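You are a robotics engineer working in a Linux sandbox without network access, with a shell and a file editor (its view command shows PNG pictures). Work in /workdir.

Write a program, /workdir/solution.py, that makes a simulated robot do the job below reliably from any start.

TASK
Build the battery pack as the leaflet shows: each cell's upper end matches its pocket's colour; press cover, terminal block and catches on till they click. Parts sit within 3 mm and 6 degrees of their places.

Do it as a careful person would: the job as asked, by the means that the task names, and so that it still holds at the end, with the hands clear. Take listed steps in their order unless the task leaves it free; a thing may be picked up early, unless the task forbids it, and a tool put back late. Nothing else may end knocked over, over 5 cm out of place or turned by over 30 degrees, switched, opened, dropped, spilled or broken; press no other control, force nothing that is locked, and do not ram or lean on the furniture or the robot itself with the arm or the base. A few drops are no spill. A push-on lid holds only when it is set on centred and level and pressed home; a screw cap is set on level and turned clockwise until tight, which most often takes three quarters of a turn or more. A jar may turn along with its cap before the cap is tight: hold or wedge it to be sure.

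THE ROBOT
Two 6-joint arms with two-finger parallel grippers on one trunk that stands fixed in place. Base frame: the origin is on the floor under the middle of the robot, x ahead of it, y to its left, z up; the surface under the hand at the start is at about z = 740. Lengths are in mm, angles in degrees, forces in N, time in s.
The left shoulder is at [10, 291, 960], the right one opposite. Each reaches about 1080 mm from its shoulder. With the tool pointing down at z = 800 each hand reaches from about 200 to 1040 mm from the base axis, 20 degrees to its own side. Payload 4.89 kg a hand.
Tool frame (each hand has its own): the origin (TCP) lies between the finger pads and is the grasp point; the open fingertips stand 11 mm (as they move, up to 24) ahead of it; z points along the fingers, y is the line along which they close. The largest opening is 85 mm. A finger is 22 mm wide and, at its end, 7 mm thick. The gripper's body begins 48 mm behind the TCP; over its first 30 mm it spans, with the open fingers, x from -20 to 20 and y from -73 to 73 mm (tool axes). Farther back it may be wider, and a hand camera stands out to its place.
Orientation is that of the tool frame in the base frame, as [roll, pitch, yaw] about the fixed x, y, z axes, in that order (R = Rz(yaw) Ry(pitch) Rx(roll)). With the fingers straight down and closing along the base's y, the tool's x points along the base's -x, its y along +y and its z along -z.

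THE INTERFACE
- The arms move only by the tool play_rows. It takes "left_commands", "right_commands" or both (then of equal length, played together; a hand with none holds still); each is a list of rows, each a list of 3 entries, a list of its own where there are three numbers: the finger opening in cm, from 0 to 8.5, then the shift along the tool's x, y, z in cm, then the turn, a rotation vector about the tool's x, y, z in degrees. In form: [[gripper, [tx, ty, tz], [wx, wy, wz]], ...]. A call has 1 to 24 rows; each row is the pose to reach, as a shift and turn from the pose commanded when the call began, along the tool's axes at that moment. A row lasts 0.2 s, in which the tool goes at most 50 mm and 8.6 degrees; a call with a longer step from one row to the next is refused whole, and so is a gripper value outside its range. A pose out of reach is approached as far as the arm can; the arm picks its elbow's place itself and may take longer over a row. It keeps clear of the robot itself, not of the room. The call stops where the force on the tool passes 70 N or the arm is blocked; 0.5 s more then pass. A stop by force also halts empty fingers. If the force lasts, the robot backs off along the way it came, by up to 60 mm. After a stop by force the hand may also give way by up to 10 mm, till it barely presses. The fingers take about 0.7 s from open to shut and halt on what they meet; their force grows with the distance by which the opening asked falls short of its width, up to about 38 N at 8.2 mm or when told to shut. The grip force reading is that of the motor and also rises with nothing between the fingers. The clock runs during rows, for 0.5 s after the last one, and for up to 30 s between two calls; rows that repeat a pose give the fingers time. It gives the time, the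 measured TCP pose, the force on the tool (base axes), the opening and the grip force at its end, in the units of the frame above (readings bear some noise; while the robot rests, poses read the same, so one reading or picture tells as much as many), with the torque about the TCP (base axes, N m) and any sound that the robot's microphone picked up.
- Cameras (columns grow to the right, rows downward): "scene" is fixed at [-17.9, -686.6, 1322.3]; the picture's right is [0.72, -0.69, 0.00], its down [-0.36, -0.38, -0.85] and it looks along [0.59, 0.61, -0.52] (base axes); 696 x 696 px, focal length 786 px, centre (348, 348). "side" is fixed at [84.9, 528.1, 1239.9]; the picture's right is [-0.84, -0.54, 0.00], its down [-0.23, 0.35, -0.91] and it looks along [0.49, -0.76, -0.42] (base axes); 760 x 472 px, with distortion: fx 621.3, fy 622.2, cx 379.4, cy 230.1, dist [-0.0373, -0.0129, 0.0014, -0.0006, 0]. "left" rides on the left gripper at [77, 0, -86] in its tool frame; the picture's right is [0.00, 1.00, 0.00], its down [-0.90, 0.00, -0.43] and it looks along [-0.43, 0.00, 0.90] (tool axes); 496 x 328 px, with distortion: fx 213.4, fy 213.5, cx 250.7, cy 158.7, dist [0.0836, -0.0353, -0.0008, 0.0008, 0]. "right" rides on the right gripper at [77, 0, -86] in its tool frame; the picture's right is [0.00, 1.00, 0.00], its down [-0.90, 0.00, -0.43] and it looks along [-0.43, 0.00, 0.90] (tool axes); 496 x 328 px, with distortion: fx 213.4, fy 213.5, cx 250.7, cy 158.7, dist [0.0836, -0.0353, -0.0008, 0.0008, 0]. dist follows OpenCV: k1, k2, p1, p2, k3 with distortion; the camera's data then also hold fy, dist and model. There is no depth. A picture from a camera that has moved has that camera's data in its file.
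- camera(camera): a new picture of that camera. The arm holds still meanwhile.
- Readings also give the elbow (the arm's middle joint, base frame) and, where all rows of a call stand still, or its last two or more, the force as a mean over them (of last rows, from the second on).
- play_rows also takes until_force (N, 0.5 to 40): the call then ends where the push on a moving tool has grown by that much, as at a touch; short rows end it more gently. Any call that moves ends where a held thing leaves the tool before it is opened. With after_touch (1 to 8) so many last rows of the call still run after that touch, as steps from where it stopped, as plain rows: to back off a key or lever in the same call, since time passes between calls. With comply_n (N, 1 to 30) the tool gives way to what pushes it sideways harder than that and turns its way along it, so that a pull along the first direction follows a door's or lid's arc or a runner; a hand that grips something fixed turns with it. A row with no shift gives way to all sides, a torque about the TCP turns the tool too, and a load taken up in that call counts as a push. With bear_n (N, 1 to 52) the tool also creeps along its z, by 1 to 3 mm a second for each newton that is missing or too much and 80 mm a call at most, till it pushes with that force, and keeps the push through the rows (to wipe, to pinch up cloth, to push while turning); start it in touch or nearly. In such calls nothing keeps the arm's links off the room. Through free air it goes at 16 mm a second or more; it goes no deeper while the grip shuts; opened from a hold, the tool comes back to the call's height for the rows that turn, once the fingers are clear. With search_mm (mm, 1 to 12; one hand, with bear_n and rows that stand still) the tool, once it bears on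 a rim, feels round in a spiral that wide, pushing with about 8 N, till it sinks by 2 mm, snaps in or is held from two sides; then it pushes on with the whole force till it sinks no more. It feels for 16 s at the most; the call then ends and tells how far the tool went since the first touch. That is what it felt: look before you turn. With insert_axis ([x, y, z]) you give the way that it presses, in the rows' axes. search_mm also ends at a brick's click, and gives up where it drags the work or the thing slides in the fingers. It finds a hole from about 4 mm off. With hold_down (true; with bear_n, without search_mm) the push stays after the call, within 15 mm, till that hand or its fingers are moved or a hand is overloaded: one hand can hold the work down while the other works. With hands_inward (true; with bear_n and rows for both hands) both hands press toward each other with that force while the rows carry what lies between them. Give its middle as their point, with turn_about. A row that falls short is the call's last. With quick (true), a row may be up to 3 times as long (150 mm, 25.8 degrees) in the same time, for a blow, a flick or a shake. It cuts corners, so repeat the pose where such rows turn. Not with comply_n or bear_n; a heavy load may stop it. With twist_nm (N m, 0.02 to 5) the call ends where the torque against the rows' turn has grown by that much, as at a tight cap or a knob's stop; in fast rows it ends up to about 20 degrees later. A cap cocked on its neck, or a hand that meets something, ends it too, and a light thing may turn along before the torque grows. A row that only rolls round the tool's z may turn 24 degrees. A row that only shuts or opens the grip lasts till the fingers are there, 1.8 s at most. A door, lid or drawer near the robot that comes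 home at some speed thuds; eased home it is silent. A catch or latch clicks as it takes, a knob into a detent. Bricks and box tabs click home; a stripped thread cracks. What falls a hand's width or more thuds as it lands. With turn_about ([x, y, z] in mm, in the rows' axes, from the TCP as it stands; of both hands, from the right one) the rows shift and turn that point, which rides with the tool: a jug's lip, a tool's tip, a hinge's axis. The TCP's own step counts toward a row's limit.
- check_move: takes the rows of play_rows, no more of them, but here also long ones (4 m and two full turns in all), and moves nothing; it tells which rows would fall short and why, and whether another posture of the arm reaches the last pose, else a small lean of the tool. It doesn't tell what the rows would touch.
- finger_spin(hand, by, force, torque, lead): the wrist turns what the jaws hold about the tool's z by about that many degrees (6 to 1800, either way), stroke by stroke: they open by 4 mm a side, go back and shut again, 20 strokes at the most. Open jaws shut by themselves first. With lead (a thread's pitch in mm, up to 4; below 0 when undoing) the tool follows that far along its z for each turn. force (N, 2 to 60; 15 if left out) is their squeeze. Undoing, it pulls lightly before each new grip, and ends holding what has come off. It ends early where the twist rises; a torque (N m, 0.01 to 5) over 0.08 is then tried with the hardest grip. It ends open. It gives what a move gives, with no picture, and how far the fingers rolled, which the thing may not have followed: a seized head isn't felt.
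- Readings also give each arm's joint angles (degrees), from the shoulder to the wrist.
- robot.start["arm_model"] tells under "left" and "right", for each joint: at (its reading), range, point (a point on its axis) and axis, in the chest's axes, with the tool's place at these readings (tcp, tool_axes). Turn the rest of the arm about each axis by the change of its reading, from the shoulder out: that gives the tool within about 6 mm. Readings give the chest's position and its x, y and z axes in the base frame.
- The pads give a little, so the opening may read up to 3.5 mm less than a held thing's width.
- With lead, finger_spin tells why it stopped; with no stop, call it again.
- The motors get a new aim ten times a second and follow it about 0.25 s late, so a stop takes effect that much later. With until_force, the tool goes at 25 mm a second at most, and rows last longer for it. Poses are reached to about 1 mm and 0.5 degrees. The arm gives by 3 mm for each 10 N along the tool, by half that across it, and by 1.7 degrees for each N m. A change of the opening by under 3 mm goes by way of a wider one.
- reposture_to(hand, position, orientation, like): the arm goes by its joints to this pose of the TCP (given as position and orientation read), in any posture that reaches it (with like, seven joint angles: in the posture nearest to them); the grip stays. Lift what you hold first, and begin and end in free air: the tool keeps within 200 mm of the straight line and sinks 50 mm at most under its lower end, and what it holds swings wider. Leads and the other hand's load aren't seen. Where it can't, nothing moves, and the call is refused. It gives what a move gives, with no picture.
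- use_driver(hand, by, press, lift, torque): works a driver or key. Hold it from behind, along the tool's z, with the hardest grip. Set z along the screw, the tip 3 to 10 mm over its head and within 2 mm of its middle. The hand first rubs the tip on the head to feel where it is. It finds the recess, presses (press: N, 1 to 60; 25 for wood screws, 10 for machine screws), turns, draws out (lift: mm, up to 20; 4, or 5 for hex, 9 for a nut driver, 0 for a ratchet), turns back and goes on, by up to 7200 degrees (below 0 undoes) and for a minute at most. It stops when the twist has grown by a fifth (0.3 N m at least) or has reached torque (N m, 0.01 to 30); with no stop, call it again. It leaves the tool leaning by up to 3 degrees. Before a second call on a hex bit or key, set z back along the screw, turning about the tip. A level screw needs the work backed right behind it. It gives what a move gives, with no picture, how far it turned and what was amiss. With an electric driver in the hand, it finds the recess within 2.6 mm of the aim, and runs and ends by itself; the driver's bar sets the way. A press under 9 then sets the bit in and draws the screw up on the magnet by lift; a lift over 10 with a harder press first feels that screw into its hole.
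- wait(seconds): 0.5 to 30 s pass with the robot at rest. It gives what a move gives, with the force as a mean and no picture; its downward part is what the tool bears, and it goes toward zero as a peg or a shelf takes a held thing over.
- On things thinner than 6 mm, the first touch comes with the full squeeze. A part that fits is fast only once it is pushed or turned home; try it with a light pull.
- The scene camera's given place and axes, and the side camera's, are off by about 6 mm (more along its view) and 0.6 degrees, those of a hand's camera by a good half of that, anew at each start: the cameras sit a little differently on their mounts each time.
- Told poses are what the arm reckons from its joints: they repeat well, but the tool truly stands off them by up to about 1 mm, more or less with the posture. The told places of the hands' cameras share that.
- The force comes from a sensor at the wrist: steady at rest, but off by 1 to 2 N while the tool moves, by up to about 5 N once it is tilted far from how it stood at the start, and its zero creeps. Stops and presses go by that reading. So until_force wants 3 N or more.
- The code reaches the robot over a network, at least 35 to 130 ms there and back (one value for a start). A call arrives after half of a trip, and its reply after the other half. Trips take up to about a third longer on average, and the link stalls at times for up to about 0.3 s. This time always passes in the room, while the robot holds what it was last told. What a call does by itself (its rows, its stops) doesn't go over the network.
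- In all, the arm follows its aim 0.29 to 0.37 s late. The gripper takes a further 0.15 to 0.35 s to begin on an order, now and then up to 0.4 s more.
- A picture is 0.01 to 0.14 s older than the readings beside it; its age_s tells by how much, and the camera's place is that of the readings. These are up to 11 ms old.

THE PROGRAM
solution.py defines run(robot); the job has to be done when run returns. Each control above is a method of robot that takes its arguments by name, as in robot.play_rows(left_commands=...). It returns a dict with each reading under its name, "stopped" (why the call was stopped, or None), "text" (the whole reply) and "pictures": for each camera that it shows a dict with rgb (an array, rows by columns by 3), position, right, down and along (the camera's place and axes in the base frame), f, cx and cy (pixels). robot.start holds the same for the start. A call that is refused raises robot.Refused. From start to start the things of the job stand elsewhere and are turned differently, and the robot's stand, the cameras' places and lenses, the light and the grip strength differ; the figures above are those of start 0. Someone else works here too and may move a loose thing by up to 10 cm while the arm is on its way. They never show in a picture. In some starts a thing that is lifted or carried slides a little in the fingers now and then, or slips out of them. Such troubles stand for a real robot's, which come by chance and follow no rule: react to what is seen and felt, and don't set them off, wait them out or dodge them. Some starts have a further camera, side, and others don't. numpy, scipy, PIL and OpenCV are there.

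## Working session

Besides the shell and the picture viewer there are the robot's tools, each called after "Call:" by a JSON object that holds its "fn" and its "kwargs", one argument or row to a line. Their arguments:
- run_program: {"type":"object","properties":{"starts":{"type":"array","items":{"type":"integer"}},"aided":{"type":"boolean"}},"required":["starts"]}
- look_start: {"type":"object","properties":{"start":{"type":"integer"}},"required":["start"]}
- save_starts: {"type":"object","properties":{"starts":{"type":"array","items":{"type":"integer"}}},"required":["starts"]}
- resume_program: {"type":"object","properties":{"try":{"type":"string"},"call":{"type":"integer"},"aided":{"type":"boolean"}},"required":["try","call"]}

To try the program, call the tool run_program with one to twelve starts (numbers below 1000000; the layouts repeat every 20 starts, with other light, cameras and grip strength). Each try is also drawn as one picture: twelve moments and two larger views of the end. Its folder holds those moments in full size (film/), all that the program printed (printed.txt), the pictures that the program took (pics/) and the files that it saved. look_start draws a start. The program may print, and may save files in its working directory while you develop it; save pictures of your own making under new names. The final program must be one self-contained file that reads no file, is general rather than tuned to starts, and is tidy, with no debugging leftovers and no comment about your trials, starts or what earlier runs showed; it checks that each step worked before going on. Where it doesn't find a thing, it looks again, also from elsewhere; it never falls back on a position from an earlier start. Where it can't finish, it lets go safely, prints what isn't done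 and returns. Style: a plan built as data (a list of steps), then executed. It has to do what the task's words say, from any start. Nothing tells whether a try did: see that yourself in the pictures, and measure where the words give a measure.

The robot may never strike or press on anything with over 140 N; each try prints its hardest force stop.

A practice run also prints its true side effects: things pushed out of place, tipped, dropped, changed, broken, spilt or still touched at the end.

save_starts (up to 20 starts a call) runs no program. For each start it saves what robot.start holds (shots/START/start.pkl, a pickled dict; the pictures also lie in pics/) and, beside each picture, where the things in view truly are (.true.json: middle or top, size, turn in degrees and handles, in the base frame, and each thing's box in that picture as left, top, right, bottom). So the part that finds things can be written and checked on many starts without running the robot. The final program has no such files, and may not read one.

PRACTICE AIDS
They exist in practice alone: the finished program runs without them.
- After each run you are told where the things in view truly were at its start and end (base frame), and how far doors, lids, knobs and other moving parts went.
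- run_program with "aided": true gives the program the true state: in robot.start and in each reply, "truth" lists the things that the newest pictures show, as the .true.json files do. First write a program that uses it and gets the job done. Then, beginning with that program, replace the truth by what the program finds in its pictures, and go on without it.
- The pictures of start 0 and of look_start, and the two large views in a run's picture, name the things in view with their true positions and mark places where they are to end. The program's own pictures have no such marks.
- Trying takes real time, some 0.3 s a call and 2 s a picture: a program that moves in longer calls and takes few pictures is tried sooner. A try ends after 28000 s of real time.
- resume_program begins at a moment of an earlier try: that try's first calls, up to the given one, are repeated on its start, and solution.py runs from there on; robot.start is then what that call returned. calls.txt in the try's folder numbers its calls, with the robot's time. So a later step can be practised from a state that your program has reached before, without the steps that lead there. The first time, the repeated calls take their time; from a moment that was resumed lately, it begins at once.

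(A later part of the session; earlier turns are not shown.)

```bash
cd /workdir && cat src/a_shapes.py
```

```text
"""Builds the battery pack: ten cells, link plate, cover, terminal block and two catches.

The hand cameras find the parts by fitting their outlines to the edges in the pictures. PLAN lists
the leaflet's steps; each one is carried out, checked, and tried again if it did not work.
Lengths are in mm, angles in degrees, forces in N. Poses are 4 x 4 matrices.
"""
from collections import Counter
from dataclasses import dataclass, field
from itertools import combinations, product

import cv2
import numpy as np
from scipy import ndimage
from scipy.spatial import KDTree
from scipy.spatial.transform import Rotation

TABLE = 740.0
UP = np.array([0.0, 0.0, 1.0])


# ---------------------------------------------------------------- poses

def frame(shift=(0, 0, 0), turn=(0, 0, 0)):
    """The pose with this origin and this rotation vector."""
    pose = np.eye(4)
    pose[:3, :3] = cv2.Rodrigues(np.radians(np.array(turn, float)))[0]
    pose[:3, 3] = shift
    return pose


def level(x=0.0, y=0.0, z=0.0, yaw=0.0):
    return frame((x, y, z), (0, 0, yaw))


def inverse(pose):
    return np.linalg.inv(pose)


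def carry(pose, points):
    return np.asarray(points, float) @ pose[:3, :3].T + pose[:3, 3]


def turn_of(pose):
    return Rotation.from_matrix(pose[:3, :3]).as_rotvec(degrees=True)


def bearing(vector):
    return float(np.degrees(np.arctan2(vector[1], vector[0])))


def yaw_of(pose):
    return bearing(pose[:, 0])


def apart(first, second):
    """The horizontal distance between two poses."""
    return float(np.linalg.norm(first[:2, 3] - second[:2, 3]))


def alike(first, second, shift, turn):
    """Tells whether two poses differ by less than this shift and turn."""
    step = inverse(first) @ second
    return np.linalg.norm(step[:3, 3]) < shift and np.linalg.norm(turn_of(step)) < turn


def unit(vectors):
    return vectors / np.maximum(np.linalg.norm(vectors, axis=-1, keepdims=True), 1e-9)


# ---------------------------------------------------------------- shapes

RED, BLUE, YELLOW, GREEN, TAN, LIGHT, DARK, VIVID = range(8)


def colour_maps(rgb):
    """One map for each of the colours above: how much of it each pixel shows."""
    r, g, b = cv2.split(cv2.GaussianBlur(rgb.astype(np.float32), (0, 0), 0.7))
    glare = np.maximum(np.minimum(r, g) - 205, 0)  # in which yellow turns white
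    cast = np.sqrt(np.clip(np.median(((r + 1) / (b + 1))[g >= np.median(g)]) / 1.1, 0.8, 1.5))
    r, b = r / cast, b * cast
    light = (r + g + b) / 3
    maps = [r - g - 0.5 * np.maximum(g - b, 0) - 0.05 * light,
            b - r,
            np.minimum(r, g) - b - 0.4 * np.abs(r - g) - 0.1 * light + glare,
            g - np.maximum(r, b),
            150 * (g - b) / (light + 10),
            light,
            255 - light,
            np.max([r, g, b], 0) - 0.4 * np.min([r, g, b], 0)]
    return np.maximum(maps, 0)


@dataclass
class Shape:
    """What a camera can see of a thing, and what the thing hides.

    Each row of edges holds five vectors: a point, the edge's direction, the way in which its
    colour falls off, and the normals of the two faces that meet there. Such an edge shows where
    just one of them faces the camera; with no normals it always shows.
    Each solid is convex and given by its planes.
    """
    edges: np.ndarray = field(default_factory=lambda: np.zeros((0, 5, 3)))
    colours: np.ndarray = field(default_factory=lambda: np.zeros(0, int))
    solids: tuple = ()

    def __add__(self, other):
        return Shape(np.concatenate([self.edges, other.edges]),
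                     np.concatenate([self.colours, other.colours]), self.solids + other.solids)

    def at(self, pose):
        edges = self.edges @ pose[:3, :3].T
        edges[:, 0] += pose[:3, 3]
        back = inverse(pose)
        return Shape(edges, self.colours, tuple(planes @ back for planes in self.solids))


def union(shapes):
    return sum(shapes, Shape())


def rectangle(length, width, x=0.0, y=0.0):
    signs = np.array([(1, 1, 0), (-1, 1, 0), (-1, -1, 0), (1, -1, 0)])
    return signs * (length / 2, width / 2, 0) + (x, y, 0)


def circle(diameter, x=0.0, corners=24):
    angles = np.arange(corners) * 2 * np.pi / corners
    return np.c_[np.cos(angles), np.sin(angles), 0 * angles] * diameter / 2 + (x, 0, 0)


def sides(polygon):
    """Start, end and outward normal of each side."""
    ends = np.roll(polygon, -1, 0)
    return list(zip(polygon, ends, unit(np.cross(ends - polygon, UP))))


def line(start, end, outward, colour, faces=np.zeros((2, 3)), spacing=4.0):
    count = max(1, round(np.linalg.norm(end - start) / spacing))
    edges = [[start + (end - start) * (i + 0.5) / count, unit(end - start), unit(outward), *faces]
             for i in range(count)]
    return Shape(np.array(edges), np.full(count, colour))


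def patch(polygon, z, colour, sign=1, spacing=4.0):
    """The outline of a level patch that has more (sign 1) or less (-1) of a colour."""
    return union(line(a + z * UP, b + z * UP, sign * normal, colour, spacing=spacing)
                 for a, b, normal in sides(polygon))


def band(polygon, z, colour):
    """The line round a prism above which it has a colour."""
    return union(line(a + z * UP, b + z * UP, -UP, colour) for a, b, _ in sides(polygon))


def rim(polygon, z, colour, sign, spacing=4.0):
    """The silhouette along the upper (sign 1) or lower (-1) end of a prism."""
    return union(line(a + z * UP, b + z * UP, n + sign * UP, colour, (n, sign * UP), spacing)
                 for a, b, n in sides(polygon))


def flanks(polygon, low, high, colour):
    """The silhouette along the upright edges of a prism."""
    walls = sides(polygon)
    return union(line(b + low * UP, b + high * UP, n + m, colour, (n, m))
                 for (_, b, n), (_, _, m) in zip(walls, walls[1:] + walls[:1]))


def solid(polygon, low, high):
    walls = [(*normal, -normal @ a) for a, _, normal in sides(polygon)]
    return Shape(solids=(np.array(walls + [(0, 0, 1, -high), (0, 0, -1, low)]),))


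def block(length, width, height, colour):
    base = rectangle(length, width)
    return (patch(base, height, VIVID) + rim(base, height, colour, 1) + rim(base, 0, colour, -1)
            + flanks(base, 0, height, colour) + solid(base, 0, height))


PITCH = 26.2
CELL_LENGTH = 42.3
LAID_DOWN = frame((-CELL_LENGTH / 2, 0, 11), (0, 90, 0))
TURNED_OVER = frame((0, 0, CELL_LENGTH), (180, 0, 0))
POCKETS = [(PITCH * column, PITCH / 2 * row, BLUE if (column % 2 == 0) == (row > 0) else RED)
           for row in (1, -1) for column in range(-2, 3)]
POSTS = (-1.5 * PITCH, 1.5 * PITCH)
STUDS = (-47.0, 47.0)


def cell_body():
    return flanks(circle(22.8), 7, 35, TAN) + solid(circle(21.6), 0.5, 41.5)


def cell_shape(upper):
    button, height = (8.3, 42.4) if upper == RED else (13.7, 43.0)
    return (cell_body() + rim(circle(22.3), 40.6, upper, 1) + band(circle(21.8), 38.3, upper)
            + patch(circle(button, corners=12), height, upper, -1))


def lying_cell_shape():
    red, blue = (rim(circle(21.5), 42.3, colour, 1) + band(circle(21.8), 38.0, colour)
                 + flanks(circle(22), 38.5, 41.5, colour) for colour in (RED, BLUE))
    return (cell_body() + red + blue.at(TURNED_OVER)).at(LAID_DOWN)


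def cell_sketch(upper):
    return patch(circle(22, corners=16), 40, upper) + patch(circle(10, corners=4), 42, upper, -1)


def tab(colour):
    """A pocket's colour mark, which lies on the shell's rim and runs down its outer wall."""
    outer, left, inner, right = sides(rectangle(16, 3.6) + 28.4 * UP)
    a, b, out = outer
    drop, from_outside = 10.2 * UP, (out - 0.2 * UP, -UP)
    return (line(*outer, VIVID, (out, UP)) + line(*inner, VIVID)
            + line(*left, colour, spacing=1.8) + line(*right, colour, spacing=1.8)
            + line(a - drop, b - drop, -UP, colour, from_outside)
            + line(a, a - drop, a - b, colour, from_outside, 5)
            + line(b, b - drop, b - a, colour, from_outside, 5))


def shell_shape():
    base = rectangle(133.8, 55.2)
    shape = rim(base, 0, DARK, -1, 8) + solid(base, 0, 25.5)
    shape += union(tab(colour).at(level(x, 2 * y, yaw=180 * (y < 0))) for x, y, colour in POCKETS)
    walls = [rectangle(1.8, 14, PITCH * (i - 1.5), y) for i in range(4) for y in (-14, 14)]
    walls += [rectangle(14, 1.8, PITCH * i) for i in range(-2, 3)]
    shape += union(line(a, b, normal, LIGHT, spacing=7) for wall in walls
                   for a, b, normal in sides(wall + 25.6 * UP) if np.linalg.norm(a - b) > 5)
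    return shape + union(solid(circle(6, x, 6), 25, 54) for x in POSTS)


def shell_sketch():
    return union(patch(rectangle(16, 6, x, 2 * y), 27, colour, spacing=12)
                 for x, y, colour in POCKETS)


def plate_outlines(spacing):
    strips = [rectangle(38, 8, x * sign, 13.1 * sign) for x in (-39.3, 13.1) for sign in (1, -1)]
    return (patch(rectangle(124, 46), 2, GREEN, spacing=spacing)
            + union(patch(strip, 2, GREEN, -1, 1.5 * spacing) for strip in strips)
            + patch(rectangle(26, 14), 13.6, LIGHT, spacing=0.7 * spacing))


def plate_shape():
    return (plate_outlines(6) + union(patch(circle(6.2, x, 8), 1.5, GREEN, -1) for x in POSTS)
            + solid(rectangle(124, 46), 0, 1.4) + solid(rectangle(26, 14), 0, 13.6))


def cover_studs(spacing):
    return (union(patch(rectangle(8, 16, x), 43.6, LIGHT, spacing=spacing) for x in STUDS)
            + patch(rectangle(16, 12), 73.6, LIGHT, spacing=spacing))


def cover_top():
    base = rectangle(133.8, 55.2)
    return (cover_studs(2.7) + rim(base, 37.6, DARK, 1, 10) + solid(base, 0, 37.6)
            + solid(rectangle(30, 26), 37, 67.6))


def cover_shape():
    return cover_top() + rim(rectangle(133.8, 55.2), 0, DARK, -1, 7)


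def lying_cover_sketch():
    label, stud = rectangle(15, 51, 20.3), rectangle(6, 16, -33.8)
    return (union(line(a, b, normal, LIGHT, spacing=np.linalg.norm(a - b) / 7)
                  for a, b, normal in sides(label + 55.2 * UP))
            + patch(stud, 33.6, LIGHT, spacing=2))


def lying_cover_shape():
    body = rectangle(37.6, 133.8, 18)
    return (lying_cover_sketch() + rim(body, 0, DARK, -1, 20) + solid(body, 0, 55.2)
            + solid(rectangle(30, 30, -15.8), 14.6, 40.6))


def block_sketch(length, width, height, colour):
    base = rectangle(length, width)
    return patch(base, height - 3, colour) + patch(base, height, VIVID, spacing=8)


def cover_sketch():
    return cover_studs(4) + patch(rectangle(134, 55), 37.6, DARK, spacing=20)


def lying_cell_sketch():
    return (patch(rectangle(6, 20, 19.5), 13, RED, spacing=5)
            + patch(rectangle(6, 20, -19.5), 13, BLUE, spacing=5)
            + patch(rectangle(34, 22), 13, TAN, spacing=10))


# ---------------------------------------------------------------- parts

@dataclass(eq=False)
class Kind:
    """A sort of part, resting on the plane z = 0 one way up, and how the fingers take it."""
    name: str
    size: tuple
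    shape: Shape
    sketch: Shape  # a few level outlines, to search a wide area with
    period: float  # the least turn after which it looks the same; 0 if it is round
    widths: dict = None  # between the fingers, for each yaw of the hand on the part
    tip_height: float = 0.0  # of the fingertips over the part's foot
    socket: np.ndarray = None  # the corners of its opening
    handle: float = 0.0  # where along its x it is taken
    ledge: float = 0.0  # the height of a face that the fingers have to stay above
    rests: tuple = (level(),)  # its stable poses on a table

    def freedom(self, height=0.0, tilt=0.0):
        """How far a fit may shift and turn a resting part, along and about its own axes."""
        return 20, 20, height, tilt * (self is not LYING_CELL), tilt, 20 * bool(self.period)


@dataclass(eq=False)
class Part:
    kind: Kind
    pose: np.ndarray  # in the base frame; in the tool's frame while it is held
    examined: bool = False  # it is known which way up it is

    @property
    def astray(self):
        """It is tipped, or rests on something other than the table."""
        return self.pose[2, 2] < 0.999 or self.pose[2, 3] > TABLE + 1

    def distance(self, points):
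        """About how far points are from the part; below zero inside it."""
        local = carry(inverse(self.pose), points)
        return np.min([(local @ planes[:, :3].T + planes[:, 3]).max(-1)
                       for planes in self.kind.shape.solids], 0)

    def overlaps(self, other):
        top = carry(self.pose, 0.9 * self.kind.size[2] * UP)
        return other.distance(top) < 3 or self.distance(carry(other.pose, 3 * UP)) < 3


def block_kinds(name, size, socket, colour):
    """A block as it should stand, and the three other ways in which it can rest."""
    for how, tip, yaw in (("", 0, 0), (" on its side", -90, 0), (" on its side", -90, 90),
                          (" upside down", 180, 0)):
        turn = frame(turn=(0, tip, 0)) @ level(yaw=yaw)
        length, width, height = box = np.abs(carry(turn, size)).round()
        rest = level(z=height / 2) @ turn @ level(z=-size[2] / 2)
        yield Kind(name + how, tuple(box), block(*box, colour), block_sketch(*box, colour),
                   360 if tip % 180 else 180, {0: width, 90: length}, height - 14,
                   carry(rest, rectangle(*socket)))


CELL_SIZE = (22, 22, CELL_LENGTH)

SHELL = Kind("shell", (134, 55, 54), shell_shape(), shell_sketch(), 360)
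RED_CELL = Kind("cell, red end up", CELL_SIZE, cell_shape(RED), cell_sketch(RED), 0, {0: 22}, 30)
BLUE_CELL = Kind("cell, blue end up", CELL_SIZE, cell_shape(BLUE), cell_sketch(BLUE), 0,
                 {0: 22}, 30)
LYING_CELL = Kind("cell on its side", (CELL_LENGTH, 22, 22), lying_cell_shape(),
                  lying_cell_sketch(), 360, {0: 22, 90: 43})
PLATE = Kind("link plate", (124, 46, 13.6), plate_shape(), plate_outlines(14), 180, {0: 14}, 4)
COVER = Kind("cover", (134, 55, 73.6), cover_shape(), cover_sketch(), 180, {0: 26, 90: 30}, 41,
             ledge=37.6)
LYING_COVER = Kind("cover on its side", (73.6, 134, 55.2), lying_cover_shape(),
                   lying_cover_sketch(), 360, {0: 30}, 22, handle=-20,
                   rests=(level(), frame(turn=(0, -27, 0))))
TERMINALS = tuple(block_kinds("terminal block", (28, 22, 15), (16.6, 12.6), YELLOW))
CATCHES = tuple(block_kinds("catch", (16, 26, 18), (8.6, 16.6), RED))
TERMINAL, CATCH = TERMINALS[0], CATCHES[0]

FAMILIES = [(RED_CELL, BLUE_CELL, LYING_CELL), (PLATE,), (COVER, LYING_COVER), TERMINALS, CATCHES]

# The next quarter turn that brings a part from how it rests to how it is wanted: the hand's yaw
# on it, how it rests afterwards, and the hand's yaw on it then. Its top goes away from the camera.
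TURNS = {
    (RED_CELL, BLUE_CELL): (0, LYING_CELL, 0),
    (BLUE_CELL, RED_CELL): (0, LYING_CELL, 180),
    (LYING_CELL, BLUE_CELL): (0, BLUE_CELL, 0),
    (LYING_CELL, RED_CELL): (180, RED_CELL, 0),
    (LYING_COVER, COVER): (0, COVER, 90),
    **{(kinds[before], kinds[0]): (0, kinds[after], yaw) for kinds in (TERMINALS, CATCHES)
       for before, after, yaw in ((1, 0, 0), (2, 0, 90), (3, 1, 0))},
}
```

```bash
cd /workdir && cat src/b_vision.py src/d_plan.py src/e_place.py
```

```text
# ---------------------------------------------------------------- vision

GRID = 2.0  # mm between the places that a search tries
LEAST_CONTRAST = 5.0  # grey levels a pixel, across an edge


def hidden(points, eye, solids):
    """Which points have a solid between them and the eye."""
    result = np.zeros(len(points), bool)
    distance = np.linalg.norm(points - eye, axis=1)
    for planes in solids:
        here = points @ planes[:, :3].T + planes[:, 3]
        fall = here - (planes[:, :3] @ eye + planes[:, 3]) + 1e-9
        enter = np.where(fall > 0, here / fall, 0).max(1, initial=0)
        leave = np.where(fall < 0, here / fall, 1).min(1, initial=1)
        result |= (leave - enter) * distance > 1.2
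    return result


class Picture:
    """A picture of a hand's camera, with the tool's pose and the solids that ride on the hand."""

    def __init__(self, data, hand, tool, load):
        self.maps = colour_maps(data["rgb"]).astype(np.float16)
        self.focal = np.array([data["f"], data.get("fy", data["f"])])
        self.centre = np.array([data["cx"], data["cy"]]) - 0.5
        self.distortion = data.get("dist", np.zeros(5))
        self.hand, self.tool = hand, tool
        self.solids = load.at(tool).solids

    @property
    def camera(self):
        return self.tool @ self.hand.mount

    def project(self, points, camera=None):
        camera = self.camera if camera is None else camera
        local = (points - camera[:3, 3]) @ camera[:3, :3]
        x, y = np.clip(local[:, :2] / np.maximum(local[:, 2:], 1), -1.4, 1.4).T
        k1, k2, p1, p2, k3 = self.distortion
        r2 = x * x + y * y
        radial = 1 + r2 * (k1 + r2 * (k2 + r2 * k3))
        bent = np.c_[x * radial + 2 * p1 * x * y + p2 * (r2 + 2 * x * x),
                     y * radial + 2 * p2 * x * y + p1 * (r2 + 2 * y * y)]
        return bent * self.focal + self.centre

    def sees(self, points, solids=()):
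        pixels = self.project(points)
        inside = ((pixels > 4) & (pixels < np.array(self.maps.shape[:0:-1]) - 5)).all(1)
        return inside & ~hidden(points, self.camera[:3, 3], self.solids + solids)

    def overlooks(self, points, steepness):
        """Which points it sees from above, at an angle whose sine is at least the steepness."""
        return self.sees(points) & (unit(self.camera[:3, 3] - points)[:, 2] > steepness)

    def read(self, colour, pixels):
        return cv2.remap(self.maps[colour].astype(np.float32), pixels.astype(np.float32), None,
                         cv2.INTER_CUBIC, borderMode=cv2.BORDER_REPLICATE)


@dataclass
class Matches:
    """The edges found in a picture for points of a shape."""
    picture: Picture
    points: np.ndarray  # in the shape's own frame
    pixels: np.ndarray
    normals: np.ndarray
    strong: np.ndarray  # which of them are edges that always show well
    expected: int  # how many such edges should have shown

    def misses(self, pose, camera=None):
        seen = self.picture.project(carry(pose, self.points), camera)
        return ((seen - self.pixels) * self.normals).sum(1)


def match(shape, pose, picture, span):
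    """Looks across each visible edge of the shape, span mm either way, for that edge."""
    placed = shape.at(pose)
    sight = picture.camera[:3, 3] - placed.edges[:, 0]
    facing = np.einsum("nfk,nk->nf", placed.edges[:, 3:], sight)
    shown = np.flatnonzero(facing.prod(1) <= 0)
    shown = shown[picture.sees(placed.edges[shown, 0], placed.solids)]
    if not len(shown):
        return Matches(picture, np.zeros((0, 3)), np.zeros((0, 2)), np.zeros((0, 2)), shown > 0, 0)
    points, along, outward = placed.edges[shown, :3].transpose(1, 0, 2)
    pixels = picture.project(points)
    normals = unit((picture.project(points + 0.1 * along) - pixels)[:, ::-1] * (1, -1))
    normals *= np.sign(((picture.project(points + 0.1 * outward) - pixels) * normals)
                       .sum(1, keepdims=True))
    reach = round(max(2.0, span * picture.focal[0] / np.linalg.norm(sight[shown], axis=1).mean()))
    steps = np.arange(-reach - 0.75, reach + 0.8, 0.25)
    profiles = np.zeros((len(shown), len(steps)))
    for colour in np.unique(shape.colours[shown]):
        rows = shape.colours[shown] == colour
        across = pixels[rows, None] + normals[rows, None] * steps[:, None]
        profiles[rows] = picture.read(colour, across)
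    fall, steps = profiles[:, :-4] - profiles[:, 4:], steps[3:-3]
    middle = fall[:, 1:-1]
    peaks = middle * ((middle >= fall[:, :-2]) & (middle > fall[:, 2:]) & (middle > LEAST_CONTRAST))
    offsets = steps[(peaks * np.exp(-0.7 * (steps / reach) ** 2)).argmax(1)]
    found = peaks.any(1)
    pixels = pixels + normals * offsets[:, None]
    strong = shape.colours[shown] != TAN
    return Matches(picture, shape.edges[shown[found], 0], pixels[found], normals[found],
                   strong[found], strong.sum())


def solve(misses, values, spread, tolerance):
    """A robust Gauss-Newton step on values, each of which lies within about its spread of zero."""
    spread = np.array(spread, float)
    free = np.flatnonzero(spread)
    errors = misses(values)
    slopes = np.array([misses(values + 0.01 * np.eye(len(values))[i]) - errors for i in free]) * 100
    prior = spread[free] ** -2.0
    step = np.zeros(len(free))
    for _ in range(10):
        weighted = slopes / (1 + ((errors + step @ slopes) / tolerance) ** 2)
        step = -np.linalg.solve(weighted @ slopes.T + np.diag(prior),
                                weighted @ errors + prior * values[free])
    return values + np.eye(len(values))[:, free] @ step


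def fit(shape, guess, pictures, spread, spans=(4, 3, 2, 1.5, 1)):
    """The pose near the guess that suits the pictures best, and the share of edges that agree."""
    values = np.zeros(6)

    def misses(trial):
        return np.concatenate([m.misses(guess @ frame(trial[:3], trial[3:])) for m in matches])

    for span in spans:
        pose = guess @ frame(values[:3], values[3:])
        matches = [match(shape, pose, picture, span) for picture in pictures]
        values = solve(misses, values, spread, max(0.7, span / 2))
    agreeing = np.concatenate([m.strong for m in matches])[np.abs(misses(values)) < 1.0].sum()
    expected = max(20, sum(m.expected for m in matches))
    return guess @ frame(values[:3], values[3:]), agreeing / expected


class Ground:
    """A square of the table as a set of pictures shows it, for searching."""

    def __init__(self, pictures, middle, reach):
        self.pictures = pictures
        ticks = np.arange(-reach, reach + GRID, GRID)
        self.places = np.stack(np.meshgrid(ticks + middle[0], ticks + middle[1], indexing="ij"), -1)
        self.size = self.places.shape[:2]
        self.fields = {}

    def views(self, colour, height):
        """For each picture: a level plane's colour, and where the picture shows that plane."""
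        coarse = cv2.resize(self.places, (len(self.places) // 3,) * 2)
        points = np.c_[coarse.reshape(-1, 2), np.full(coarse[..., 0].size, TABLE + height)]
        for picture in self.pictures:
            seen = picture.overlooks(points, 0.7)
            if seen.any():
                pixels = cv2.resize(picture.project(points).reshape(coarse.shape), self.size)
                seen = cv2.resize(seen.reshape(coarse.shape[:2]).astype(np.float32), self.size)
                yield picture.read(colour, pixels), seen > 0.99

    def clutter(self, known):
        """The points of the table at which stands something other than the known parts."""
        total, count = np.full(self.size, 0.01), np.full(self.size, 0.01)
        for view, seen in self.views(LIGHT, 20):
            slope = np.hypot(*np.gradient(np.log(cv2.GaussianBlur(view, (0, 0), 1).clip(0) + 20)))
            total += seen * np.clip(slope / 0.03 - 0.5, 0, 1)
            count += seen
        busy = cv2.GaussianBlur(total / count, (0, 0), 3) > 0.45
        points = np.insert(self.places[busy], 2, TABLE, axis=1)
        busy[busy.copy()] = np.min([part.distance(points) for part in known], 0) > 22
        wider_than_seams_and_shadows = ndimage.distance_transform_edt(busy, GRID) > 8.5
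        return self.places[ndimage.binary_propagation(wider_than_seams_and_shadows, mask=busy)]

    def edge_field(self, colour, height):
        """The way in which the colour falls off on a level plane, up to length 1 at clear edges."""
        if (colour, height) not in self.fields:
            total, count = np.zeros((2, *self.size), np.float32), np.zeros(self.size, np.float32)
            for view, seen in self.views(colour, height):
                slope = np.array(np.gradient(cv2.GaussianBlur(view, (0, 0), 0.8), GRID))
                total -= seen * slope / np.sqrt((slope ** 2).sum(0) + 9)
                count += seen
            self.fields[colour, height] = total / np.maximum(count, 1)
        return self.fields[colour, height]

    def guesses(self, kind, rest):
        """The places (score, pose) at which a part, resting like this, might be."""
        sketch, period = kind.sketch.at(rest), kind.period if rest[2, 2] == 1 else 360
        radius = np.linalg.norm(sketch.edges[:, 0, :2], axis=1).max()
        margin, side = int(radius / GRID) + 2, len(self.places)
        keys = list(zip(sketch.colours, 2 * (sketch.edges[:, 0, 2] / 2).round()))
        fields = {key: np.pad(self.edge_field(*key), [(0, 0), (margin, margin), (margin, margin)])
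                  for key in set(keys)}
        best, best_yaw = np.zeros(self.size, np.float32), np.zeros(self.size)
        for yaw in np.arange(0, period or 1, 4 if radius > 40 else 12):
            edges = sketch.at(level(yaw=yaw)).edges.astype(np.float32)
            score = np.zeros_like(best)
            corners = np.round(edges[:, 0, :2] / GRID).astype(int) + margin
            for key, (i, j), outward in zip(keys, corners, edges[:, 2]):
                window = fields[key][:, i:i + side, j:j + side]
                score += window[0] * outward[0] + window[1] * outward[1]
            best_yaw[score > best] = yaw
            best = np.maximum(best, score)
        peaks = np.argwhere((best == cv2.dilate(best, np.ones((9, 9)))) & (best > 0.2 * len(keys)))
        return [(best[i, j], level(*self.places[i, j], TABLE, best_yaw[i, j]) @ rest)
                for i, j in peaks]

    def find(self, kind, count, rests=(), **freedom):
        """Fitted poses of parts of this kind with their scores, the best first."""
        guesses = [guess for rest in rests or kind.rests for guess in self.guesses(kind, rest)]
        found = []
        squarish = kind.period and max(kind.size) < 30
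        for _, guess in sorted(guesses, key=lambda guess: -guess[0])[:count]:
            top = carry(guess, [kind.size[2] * UP])
            near = [picture for picture in self.pictures if picture.overlooks(top, 0.6)[0]]
            if len(near) >= min(2, len(self.pictures)):
                fits = [fit(kind.shape, guess @ level(yaw=yaw), near, kind.freedom(**freedom))
                        for yaw in ((0, 90) if squarish else (0,))]
                found.append(max(fits, key=lambda item: item[1]))
        return sorted(found, key=lambda item: -item[1])


def shows_all_round(kind, pose, pictures):
    """Tells whether a block's outline shows on all four sides, unlike the end of a stripe."""
    matches = [match(kind.shape, pose, picture, 1) for picture in pictures]
    points = np.concatenate([m.points[np.abs(m.misses(pose)) < 1.0] for m in matches])
    x, y = (points[:, :2] / kind.size[:2]).T
    counts = [((out > 0.49) & (np.abs(along) < 0.4)).sum()
              for out, along in ((x, y), (-x, y), (y, x), (-y, x))]
    return min(counts) > 0.15 * max(counts)


def socket_shade(kind, pose, picture):
    """How clearly a picture shows a block's dark socket (up to 1) or a plain face there (-1)."""
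    corners = carry(pose, kind.socket)
    middle = corners.mean(0)
    along, across = corners[0] - corners[1], corners[0] - corners[3]
    facing = unit(np.cross(across, along)) @ unit(picture.camera[:3, 3] - middle)
    inside = [middle + a * along + b * across for a, b in product((-0.3, 0, 0.3), repeat=2)]
    beside = [middle + a * along + b * across for a, b in product((-0.64, 0.64), (-0.3, 0, 0.3))]
    points = np.array(inside + beside)
    if facing < 0.25 or not picture.sees(points).all():
        return 0.0
    values = picture.read(VIVID, picture.project(points)[None])[0] + 3
    shade = 1 - np.percentile(values[:len(inside)], 25) / np.median(values[len(inside):])
    return facing * np.clip(shade / 0.2 - 1, -1, 1)


# ---------------------------------------------------------------- the plan

@dataclass(eq=False)
class Step:
    """One part of the leaflet's sequence. Poses and heights are in the shell's frame."""
    name: str
    kind: Kind
    place: np.ndarray
    entry: float  # how far over its place the part first meets the pack
    tolerance: float  # how closely it has to be lined up there
    adds: Shape  # to the look of the pack
    twist: float = 0.0  # of the fingers round a cell, to keep them off the posts
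    let_go: float = 0.0  # how far over its place it is left to slide home
    clicks: bool = False


FLOOR, CELL_TOPS, SHELL_RIM = 4.0, 47.0, 28.0


def cell_step(number, x, y, colour):
    kind = RED_CELL if colour == RED else BLUE_CELL
    post = min(POSTS, key=lambda post: abs(post - x))
    twist = -15 * np.sign((post - x) * y) if x else 0
    return Step(f"cell {number}", kind, level(x, y, FLOOR), SHELL_RIM - FLOOR, 0.6,
                solid(circle(25, corners=8), 20, CELL_LENGTH), twist, 0 if y > 0 else 13)


def click_step(name, kind, x, z, entry, adds):
    return Step(name, kind, level(x, 0, SHELL_RIM + z), entry, 0.4, adds, clicks=True)


PLAN = [
    *(cell_step(number, *pocket) for number, pocket in enumerate(POCKETS, 1)),
    Step("link plate", PLATE, level(z=CELL_TOPS), 9, 0.35, PLATE.shape),
    click_step("cover", COVER, 0, 0, 21, cover_top()),
    click_step("terminal block", TERMINAL, 0, 67.6, 6, TERMINAL.shape),
    click_step("first catch", CATCH, STUDS[0], 37.6, 6, CATCH.shape),
    click_step("second catch", CATCH, STUDS[1], 37.6, 6, CATCH.shape),
]


# ---------------------------------------------------------------- the workplace

CERTAIN, SURE, LIKELY = 0.72, 0.58, 0.4  # shares of a shape's edges that agree with the pictures
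CLUTTER_HEIGHT = 65.0  # assumed at the edge of things that are no part of the job


def family_of(kind):
    return next(family for family in FAMILIES if kind in family)


def chance_rests(kind, highest):
    """How a part may have come to rest on or against a thing of this height."""
    angles = (-42, -24, 24, 42) if kind.period else ()
    tilts = [(0, 0, 0)] + [(0, angle, 0) for angle in angles]
    if max(kind.size) > 100:
        tilts += [(angle, 0, 0) for angle in angles]
    middle = kind.size[2] / 2
    return [frame((0, 0, middle + floor), tilt) @ level(z=-middle)
            for floor in np.arange(4, highest + 5, 8) for tilt in tilts]


def turns_needed(kind, goal):
    return 1 + turns_needed(TURNS[kind, goal][1], goal) if (kind, goal) in TURNS else 0


class Workplace:
    """What is known of the table: the pack, the loose parts, and where other things are."""

    def __init__(self):
        self.done = []
        self.pack = Part(SHELL, None)
        self.loose = []
        self.disproved = []  # parts that a closer look did not bear out
        self.clutter = None
        self.spots = []  # where a part may be set down

    def add_to_pack(self, step):
        self.done.append(step)
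        before = self.pack.kind
        shape = before.shape + step.adds.at(step.place)
        sketch = before.sketch + step.kind.sketch.at(step.place)
        shown = ~hidden(sketch.edges[:, 0] + 3 * UP, 1e4 * UP, shape.solids)
        height = max(before.size[2], step.place[2, 3] + step.kind.size[2])
        self.pack.kind = Kind("pack", (*before.size[:2], height), shape,
                              Shape(sketch.edges[shown], sketch.colours[shown]), 360)

    def find_pack(self, pictures):
        grounds = (Ground([picture], picture.tool[:2, 3], 300) for picture in pictures)
        found = [item for ground in grounds for item in ground.find(self.pack.kind, 3, height=5)]
        if self.pack.pose is not None:
            found += [fit(self.pack.kind.shape, self.pack.pose, [picture], SHELL.freedom())
                      for picture in pictures]
        found = [(pose, score) for pose, score in found if score > LIKELY]
        if not found:
            raise Setback("the shell is not in sight")

        def support(pose):
            return sum(score ** 6 for other, score in found
                       if apart(pose, other) < 13 and pose[:, 0] @ other[:, 0] > 0.9)

        best, _ = max(found, key=lambda item: support(item[0]) + item[1] / 100)
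        self.pack.pose = raised(best, TABLE - best[2, 3])

    def adopt(self, found, wanted, least):
        """Notes the best of the found parts (score, part), as many of each family as are wanted."""
        for score, part in sorted(found, key=lambda item: -item[0]):
            if score > least and not any(map(part.overlaps, (self.pack, *self.loose))):
                print('stray' if part.astray else 'found' if wanted[family_of(part.kind)] else 'extra', part.kind.name, round(score, 2), part.pose[:3, 3].round(), part.pose[:2, 2].round(2), quiet=True)
                if wanted[family_of(part.kind)]:
                    wanted[family_of(part.kind)] -= 1
                    self.loose.append(part)

    def find_parts(self, steps, pictures, look_at_pack):
        """Finds the parts for these steps, on the table or else fallen onto the pack."""
        wanted = Counter(family_of(step.kind) for step in steps)
        ground = Ground(pictures, (580, 0), 500)
        found = [(score - self.doubt(kind, pose, pictures), Part(kind, pose))
                 for family in wanted for kind in family
                 for pose, score in ground.find(kind, wanted[family] + 6)]
        self.loose = []
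        self.adopt(found, wanted, CERTAIN)
        self.clutter = KDTree(ground.clutter([self.pack, *self.loose]))
        found = [(score - 0.12 * self.amid_clutter(part), part) for score, part in found]
        self.adopt(found, wanted, SURE)
        if steps and wanted[family_of(steps[0].kind)]:
            found += self.strays(family_of(steps[0].kind), pictures, look_at_pack())
            self.adopt(found, wanted, LIKELY)
        things = [self.pack, *self.loose]
        self.clutter = KDTree(ground.clutter(things))
        self.spots = self.spots or self.free_spots(things, ground.places[::15, ::15].reshape(-1, 2))

    def strays(self, family, from_above, close):
        """What might be parts of this family on or against the pack, as (score, part)."""
        for picture in from_above + close:
            picture.solids += self.pack.kind.shape.at(self.pack.pose).solids
        ground, found = Ground(from_above + close, self.pack.pose[:2, 3], 130), []
        for kind in family:
            rests = chance_rests(kind, self.pack.kind.size[2])
            for pose, score in ground.find(kind, 100, rests, height=10, tilt=20):
                if score > LIKELY:
                    pose, closely = fit(kind.shape, pose, close, kind.freedom(height=10, tilt=20))
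                    found.append((0.3 * score + 0.55 * closely, Part(kind, pose, examined=True)))
        return [(score, part) for score, part in found if not leans(part.pose @ DOWN, 50)]

    def doubt(self, kind, pose, pictures):
        """What to take off the score of a find, for the things that speak against it."""
        is_open = kind.socket is not None and not shows_all_round(kind, pose, pictures)
        return 0.25 * is_open + sum(0.12 for part in self.disproved
                                    if part.kind in family_of(kind) and apart(part.pose, pose) < 6)

    def amid_clutter(self, part):
        """Tells whether what looks like a part may well be a detail of some larger thing."""
        radius = 30 + max(part.kind.size)
        count = len(self.clutter.query_ball_point(part.pose[:2, 3], radius))
        return count * GRID ** 2 > 0.35 * np.pi * radius ** 2

    def free_spots(self, things, places):
        """Those of the places that lie on a bare stretch of table among or beside the things."""
        among = np.array([(a.pose + b.pose)[:2, 3] / 2 for a, b in combinations(things, 2)])
        bare = np.minimum(self.clutter.query(among)[0] - 50, 100)
        return [level(*place, TABLE) for place in places
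                if (np.linalg.norm(among - place, axis=1) < bare).any()]

    def room(self, points, apart_from=None):
        """The distance of points from the nearest thing on the table."""
        unknown = np.hypot(self.clutter.query(points[:, :2])[0],
                           np.maximum(points[:, 2] - TABLE - CLUTTER_HEIGHT, 0))
        return np.min([unknown] + [thing.distance(points) for thing in (self.pack, *self.loose)
                                   if thing is not apart_from], 0)

    def crowding(self, middles, radii, apart_from=None):
        """How close balls come to things: 0 with room to spare, 2 for each one that touches."""
        closeness = np.clip(1 - (self.room(middles, apart_from) - radii) / (8 + radii / 3), 0, 2)
        return 2 * (closeness ** 3).sum()

    def overhang(self, middles, radii):
        """How many balls beside or beyond the first hang over unknown things, which may be tall."""
        beyond = middles[:, 0] > middles[0, 0] - 60
        return (beyond & (self.clutter.query(middles[:, :2])[0] < radii)).sum()

    def confirm(self, part, is_there):
        if not is_there:
            self.disproved.append(part)
            raise Setback(f"the {part.kind.name} is not where it was seen")

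    def refit(self, part, picture, least):
        """Makes a part's pose exact from a close view, and checks that it is still there."""
        pose, score = fit(part.kind.shape, part.pose, [picture], part.kind.freedom())
        print('pack' if least == LIKELY else 'pick', round(score, 2), part.pose[:2, 3].round(), round(apart(pose, part.pose), 1), picture.hand.side, part.kind.name)
        self.confirm(part, score > least and apart(pose, part.pose) < 10)
        part.pose = pose

    def identify(self, part, pictures):
        """Tells from close views which way up a block is, and where its socket opens."""
        found = []
        for kind in family_of(part.kind):
            for yaw in range(0, kind.period, 90):
                pose, score = fit(kind.shape, part.pose @ level(yaw=yaw), pictures, kind.freedom())
                shade = sum(socket_shade(kind, pose, picture) for picture in pictures)
                found.append((score * (1 + 0.1 * np.clip(shade, -1, 1)), kind, pose))
        print('identify', [(family_of(k).index(k), round(float(s), 2)) for s, k, _ in sorted(found, key=lambda item: -item[0])[:3]], part.kind.name)
        score, kind, pose = max(found, key=lambda item: item[0])
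        self.confirm(part, score > SURE)
        part.kind, part.pose, part.examined = kind, pose, True
```

```bash
cd /workdir && cat src/c_hand.py; cat dev/tail.py; cat dev/ed.py; cat dev/ev.py
```

```text
# ---------------------------------------------------------------- grips

DOWN = frame(turn=(0, 180, 0))  # fingers down, camera on the robot's side
PADS = level(z=18)  # where the fingers hold a part, in the tool's frame
TIP = 6.3  # how far the shut fingers reach beyond that
TURNING_LEAN = 30.0  # of the hand before a quarter turn, toward its camera
FINGER_ROOM = 12.0  # how much wider than a part the fingers open to take it


@dataclass
class Grip:
    """A way to hold a part. Poses are in the part's frame."""
    tool: np.ndarray
    width: float
    outcome: Part  # how the part will rest when it is set down
    detour: float = 0.0  # its cost, if it only serves to move the part to a better place


def lowest_pads(lean):
    """How close to the table the pads of a leaning hand may come."""
    return 3 + TIP * np.cos(np.radians(lean)) + 11 * abs(np.sin(np.radians(lean)))


def tool_on(pads, lean):
    return pads @ frame(turn=(0, -lean, 0)) @ DOWN @ inverse(PADS)


def grip_pose(kind, yaw=0.0, lean=0.0, offset=0.0):
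    height = max(kind.tip_height + TIP, kind.ledge + lowest_pads(lean))
    return tool_on(level(kind.handle, 0, height, yaw) @ level(offset), lean)


def carrying_grips(kind, goal):
    """The grips that leave a part the same way up: straight, leaning or off its middle."""
    spins = range(0, 360, 180 if kind.period else 15)
    variants = [(0, 0), (10, 0), (20, 0), (0, -6), (0, 6)]
    for (yaw, width), spin, (lean, offset) in product(kind.widths.items(), spins, variants):
        detour = 2 + lean / 20 + abs(offset) / 12 if kind is not goal or lean or offset else 0
        yield Grip(grip_pose(kind, yaw + spin, lean, offset), width, Part(kind, level()), detour)


def turning_grips(kind, goal):
    """The grips from which a part can be given its next quarter turn."""
    yaw, turned, yaw_after = TURNS[kind, goal]
    before, after = kind.size[2] / 2, turned.size[2] / 2
    pads = level(x=-max(5, turned.ledge + lowest_pads(TURNING_LEAN - 90) - after),
                 z=max(3, lowest_pads(TURNING_LEAN) - before))
    for spin in range(0, 360, kind.period or 15):
        middle = level(z=before, yaw=yaw + spin)
        outcome = middle @ frame(turn=(0, -90, 0)) @ inverse(level(z=after, yaw=yaw_after))
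        yield Grip(tool_on(middle @ pads, TURNING_LEAN), kind.widths[yaw % 180],
                   Part(turned, outcome))


def grips(kind, goal):
    turning = turning_grips(kind, goal) if (kind, goal) in TURNS else ()
    return [*carrying_grips(kind, goal), *turning]


# ---------------------------------------------------------------- hands

ROW_SHIFT, ROW_TURN, ROWS_A_CALL = 40.0, 8.0, 20
WRIST_LINKS = (242.0, 100.0, 133.0)  # from the TCP back to the forearm
REACH = (225, 785)  # of the middle wrist joint from the arm's first axis, with ease
GIVE = 0.3  # of the arm, in mm a newton
EMPTY_GAP = 8.0
SNAP, POP = "snap", "pop"  # heard when a part clicks home, and when one comes loose again


class Setback(Exception):
    """Something did not work as meant; the step may be tried again."""


def tip_reach(gap):
    """How far the fingertips stand ahead of the TCP at this opening."""
    return float(np.interp(gap, (0, 25, 40, 55, 70, 85), (24.3, 24.2, 23, 20.3, 16.3, 11)))


def gripper_shape(gap):
    """The solids of the gripper that hide things from its camera, in the tool's frame."""
    shape = solid(rectangle(60, 100), -75, -48)
    for side in (1, -1):
        shape += solid(rectangle(24, 10, 0, side * (gap / 2 + 5)), -20, tip_reach(gap) + 1)
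        shape += solid(rectangle(40, 36, 0, side * (gap / 2 + 15)), -48, tip_reach(gap) - 38)
    return shape


def gripper_balls(gap):
    """Balls (x, y, z, radius) round the fingers, body, plug and camera, in the tool's frame."""
    half = [(x, gap / 2 + 4, z, 5) for x in (-7, 7) for z in (19, 5)]
    half += [(0, gap / 2 + 14, -25, 18), (0, 42, -58, 26)]
    middle = [(0, 0, -60, 28), (0, 0, -105, 40), (-40, 0, -110, 26), (80, 0, -105, 30),
              (0, 0, -160, 44)]
    return np.array(half + [(x, -y, z, radius) for x, y, z, radius in half] + middle)


def raised(pose, by):
    return level(z=by) @ pose


def attitude(tool):
    """The tool's lean from straight down (about x and y) and its yaw."""
    axis = np.cross(-UP, tool[:3, 2])
    lean = unit(axis) * np.degrees(np.arctan2(np.linalg.norm(axis), -tool[2, 2]))
    return np.array([*lean[:2], yaw_of(frame(turn=-lean) @ tool @ DOWN)])


def leans(tool, angle=3.0):
    return -tool[2, 2] < np.cos(np.radians(angle))


def straightened(tool):
    return level(*tool[:3, 3], attitude(tool)[2]) @ DOWN


def path(start, end, pace):
    """Tool poses, one for each row; the yaw never passes through a half turn."""
    first, last = attitude(start), attitude(end)
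    shift = end[:3, 3] - start[:3, 3]
    turn = np.linalg.norm((last - first)[:2]) + abs(last[2] - first[2])
    count = int(max(np.linalg.norm(shift) / pace, turn / ROW_TURN)) + 1
    for share in np.arange(1, count + 1) / count:
        lean_x, lean_y, yaw = first + (last - first) * share
        yield frame(start[:3, 3] + shift * share, (lean_x, lean_y, 0)) @ level(yaw=yaw) @ DOWN


class Hand:
    """One arm with its gripper and camera. Both share the newest readings and the sounds."""

    def __init__(self, robot, side, readings, sounds):
        self.robot, self.side, self.readings, self.sounds = robot, side, readings, sounds
        self.base = np.array(robot.start["arm_model"][side]["point"][0][:2])
        self.outward = np.sign(self.base[1])
        self.opening = 85.0
        self.load = None
        self.parked = False
        self.calibrated = False
        told = robot.start["pictures"][side]
        camera = frame(told["position"])
        axes = np.array([told["right"], told["down"], told["along"]]).T
        camera[:3, :3] = Rotation.from_matrix(axes).as_matrix()
        self.mount = inverse(self.pose) @ camera

    @property
    def pose(self):
        turn = Rotation.from_euler("xyz", self.readings[self.side + "_orientation"], degrees=True)
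        return frame(self.readings[self.side + "_position"], turn.as_rotvec(degrees=True))

    @property
    def gap(self):
        return self.readings[self.side + "_finger_gap"]

    def height_over(self, tool):
        return self.pose[2, 3] - tool[2, 3]

    def heading(self, pose):
        return bearing(pose[:2, 3] - self.base)

    def can_yaw(self, tool):
        """Tells whether the last joint turns as far as this pose needs."""
        return abs(self.outward * (attitude(tool)[2] - self.heading(tool)) - 15) < 155

    def wrist_joints(self, tool):
        """Where the three wrist joints are at this pose, from the hand backward."""
        last = tool[:3, 3] - WRIST_LINKS[0] * tool[:3, 2]
        x, y = last[:2] - self.base
        plane = np.arctan2(y, x) + self.outward * WRIST_LINKS[2] / np.hypot(x, y)
        across = np.array([-np.sin(plane), np.cos(plane), 0])
        middle = last - WRIST_LINKS[1] * unit(np.cross(tool[:3, 2], across))
        return last, middle, middle + WRIST_LINKS[2] * self.outward * across

    def stretch(self, tool):
        return float(np.linalg.norm(self.wrist_joints(tool)[1][:2] - self.base))

    def strain(self, tool):
        """How awkward a pose is for this arm: up to 1 within easy reach, far more beyond it."""
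        off_middle = abs(self.stretch(tool) - np.mean(REACH)) / (np.ptp(REACH) / 2)
        return off_middle ** 2 + (10 * off_middle if off_middle > 1 else 0)

    def within_reach(self, tool):
        """The nearest pose that this arm reaches with ease."""
        excess = self.stretch(tool) - np.clip(self.stretch(tool), REACH[0] + 20, REACH[1] - 10)
        return level(*-excess * unit(tool[:2, 3] - self.base)) @ tool

    def balls(self, tool, gap):
        """The middles and radii of balls round the hand and wrist at this pose."""
        balls = gripper_balls(gap)
        return (np.vstack([carry(tool, balls[:, :3]), *self.wrist_joints(tool)]),
                np.append(balls[:, 3], (58, 58, 62)))

    def rows(self, steps):
        """The robot's rows for poses given relative to the tool. They may pass a half turn."""
        rows, turn = [], np.zeros(3)
        for step in steps:
            previous, turn = turn, turn_of(step)
            if np.linalg.norm(turn - previous) > 180:
                turn = turn - 360 * unit(turn)
            rows.append([self.opening / 10, (step[:3, 3] / 10).tolist(), turn.tolist()])
        return {self.side + "_commands": rows}

    def way(self, waypoints, pace=ROW_SHIFT):
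        """The poses that lead through these ones, with a halt at each."""
        legs = zip((self.pose, *waypoints), waypoints)
        return [pose for start, end in legs for pose in (*path(start, end, pace), end)][:-1]

    def reaches(self, *waypoints):
        poses = self.way(waypoints)
        some = poses[::-(len(poses) // ROWS_A_CALL + 1)][::-1]
        reply = self.robot.check_move(**self.rows(inverse(self.pose) @ pose for pose in some))
        return "fall short" not in reply["text"]

    def play(self, steps, **options):
        """Plays poses given relative to the tool. Tells whether the call ran to its end."""
        reply = self.robot.play_rows(**self.rows(steps), **options)
        self.readings.update(reply)
        self.sounds.update(sound for sound in (SNAP, POP) if sound in str(reply.get("heard")))
        if self.load and self.gap < EMPTY_GAP:
            lost, self.load = self.load, None
            raise Setback(f"the {lost.kind.name} slipped out of the fingers")
        return not reply["stopped"]

    def move(self, *waypoints, pace=ROW_SHIFT, rest=0):
        """Goes through free air by way of these tool poses."""
        for remaining in (waypoints, waypoints[-1:]):
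            poses = [self.pose] + self.way(remaining, pace) + [waypoints[-1]] * rest
            for first in range(1, len(poses), ROWS_A_CALL):
                back = inverse(poses[first - 1])
                if not self.play([back @ pose for pose in poses[first:first + ROWS_A_CALL]]):
                    raise Setback(f"the {self.side} arm was stopped on its way")
            if alike(self.pose, waypoints[-1], 5, 2):
                return
        raise Setback(f"the {self.side} arm fell short of a pose")

    def feel(self, tool, force, pace=4.0):
        """Goes slowly toward a pose. Tells whether something was touched on the way."""
        back = inverse(self.pose)
        pace = max(pace, np.linalg.norm((back @ tool)[:3, 3]) / ROWS_A_CALL)
        steps = [back @ pose for pose in path(self.pose, tool, pace)]
        return not self.play(steps, until_force=force)

    def lower(self, tool, force):
        """Goes down to a pose, the last bit gently, unless it touches something before."""
        if not self.feel(raised(tool, 16), 7):
            self.feel(tool, force, pace=force / 2)

    def steer(self, tool, tolerance):
        """Comes down the last bit onto a pose, until the tool is that close to it sideways."""
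        for height in (3.0, 2.0, 1.5, 1.0, 0.5, 0.0):
            self.move(raised(tool, height), rest=1)
            if apart(tool, self.pose) < tolerance:
                break

    def press(self, force, **options):
        """Pushes along the fingers with this force, then eases off again."""
        self.play([np.eye(4)] * 6, bear_n=force, **options)
        self.play([level(z=-GIVE * max(0, self.readings[self.side + "_ft_force"][2]))])

    def set_fingers(self, opening):
        self.opening = opening
        self.play([np.eye(4)] * 3)

    def close_on(self, part, grip):
        """Shuts the fingers, which centre and square the part between them."""
        offset = (inverse(self.pose) @ part.pose @ grip.tool)[:3, 3]
        self.set_fingers(0.0)
        if not grip.width - 4.5 < self.gap < grip.width + 2:
            self.set_fingers(max(grip.width, self.gap) + FINGER_ROOM)
            raise Setback(f"the fingers missed the {part.kind.name}")
        held = frame(offset * (1, 0, 1)) @ inverse(grip.tool)
        self.load = Part(grip.outcome.kind, held @ grip.outcome.pose)

    def release(self, room):
        """Opens the fingers by this much and lifts them off the part."""
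        self.load = None
        self.set_fingers(self.gap + room)
        self.move(raised(self.pose, 30), pace=15)

    def outline(self, with_load=True):
        """The shape of what rides on the hand, in the tool's frame."""
        shape = gripper_shape(self.gap)
        return shape + self.load.kind.shape.at(self.load.pose) if self.load and with_load else shape

    def look(self, with_load=True):
        data = self.robot.camera(camera=self.side)["pictures"][self.side]
        return Picture(data, self, self.pose, self.outline(with_load))

    def look_past_load(self):
        """Takes a picture, and notes from it how far the part has slid down in the fingers."""
        picture = self.look(with_load=False)
        taken = picture.tool @ self.load.pose
        seen, score = fit(self.load.kind.shape, taken, [picture], (0.3, 1, 6, 0, 0, 0),
                          (6, 4, 3, 2, 1.5, 1))
        slide = taken[2, 3] - seen[2, 3]
        print('held', round(score, 2), round(slide, 1), self.gap)
        if slide > 2:
            self.load.pose = self.load.pose @ level(z=-slide)
        picture.solids = self.outline().at(picture.tool).solids
        return picture


import pickle as _pk, traceback as _tb, time as _tm, builtins as _b
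np.set_printoptions(suppress=True)
_run = run
_TAG = [None]; _P = []; _LOG = []; _CALLS = []; _J = []; _S = []; _TXT = []
_KNOWN = ('time', 'left_', 'right_', 'chest', 'left joints', 'right joints')
def print(*a, quiet=False):
    t = f'{_S[0].n:4d} ' + ' '.join(map(str, a)); _TXT.append(t)
    if len(a) == 1 and not quiet and len(_P) < 4: _b.print(t); _P.append(1)
class _Spy:
    def __init__(s, r): s.r = r; s.n = 0; s.start = r.start; s.Refused = r.Refused; s.truth = None
    def __getattr__(s, name):
        def call(**kw):
            o = getattr(s.r, name)(**kw); s.n += 1
            s.truth = o.get('truth')
            _CALLS.append(dict(n=s.n, name=name, by=[f.name for f in _tb.extract_stack()[-6:-1]], kw=kw, **{k: v for k, v in o.items() if k not in ('pictures', 'text')}))
            if name != 'camera' and 'every row is in reach' not in o['text']:
                x = [l for l in o['text'].split('\n') if not l.startswith(_KNOWN) and 'as much as was asked' not in l]
                if x: print('   >', ' | '.join(x)[:400])
            return o
        return call
_pi = Picture.__init__
def _init(self, data, hand, tool, load):
    _pi(self, data, hand, tool, load)
    d = {k: v for k, v in data.items() if k != 'rgb'}
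    _LOG.append(dict(n=hand.robot.n, side=hand.side, data=d, tool=tool, gap=hand.gap, mount=hand.mount, truth=hand.robot.truth,
                     load=hand.load and (hand.load.kind.name, hand.load.pose), pack=_J[0].pack.pose, done=[PLAN.index(s) for s in _J[0].table.done], tag=_TAG[0], by=_tb.extract_stack()[-3].name))
Picture.__init__ = _init
_ji = Job.__init__
def _jinit(self, robot): _J.append(self); _ji(self, robot)
Job.__init__ = _jinit
def run(robot):
    _S.append(_Spy(robot)); t = _tm.process_time()
    try: _run(_S[0])
    except Exception: print(_tb.format_exc()[-900:])
    _pk.dump(_LOG, open('log.pkl', 'wb')); _pk.dump(_CALLS, open('calls.pkl', 'wb')); print('cpu', round(_tm.process_time() - t))
    open('log.txt', 'w').write('\n'.join(_TXT) + '\n')
def ed(path, *pairs):
    path='/workdir/'+path; s=open(path).read()
    for a,b in zip(pairs[::2],pairs[1::2]):
        if isinstance(a,tuple):
            i=s.index(a[0]); j=s.index(a[1],i) if a[1] else len(s); s=s[:i]+b+s[j:]
        else:
            assert s.count(a)==1,(s.count(a),a); s=s.replace(a,b)
    open(path,'w').write(s)
import sys,pickle,re,numpy as np
for d in sys.argv[1:]:
    C=pickle.load(open(d+'/calls.pkl','rb'));print('#',d);k=0;prev=''
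    for l in open(d+'/log.txt'):
        l=l.rstrip();m=re.match(r'\s*(\d+) (.*)',l)
        if not m: print(l);continue
        n=int(m[1]);t=m[2];w=t.split();v=[float(x) for x in re.findall(r'-?\d+\.?\d*',t)]
        show=False
        if w[0]=='held': show=abs(v[1])>2
        elif w[0] in('pack','pick'): show=v[0]<.6
        elif w[0]=='check': show=.3<v[0]<.7
        elif 'slipped' in t and 'DROP' in prev: pass
        elif w[0]=='identify': show=v[0]>0 or v[1]<.7
        elif w[0]=='found': show=v[0]<.58
        elif w[0]=='stray': show='stray' not in prev
        elif w[0]=='extra': show=v[0]>.6
        elif w[0] in('==','down','cpu','pressed','chose','put'): pass
        elif w[0]=='>': show='snap' not in t and 'went since' not in t and 'would fall' not in t and t!='   > heard: thud';t=t[:110]
        else:
            show=True;c=[c for c in C[:n] if c['name']=='play_rows'][-1];s='left' if 'left_commands' in c['kw'] else 'right'
            if ':' in t: t=t[:70]+f" @{s[0]} {[round(x) for x in c[s+'_position']]} {'/'.join(c['by'][-4:-1])}"
        prev=t if w[0]!='>' else prev
        if show and k<int(__import__("os").environ.get("K",16)): print(n,t);k+=1
```

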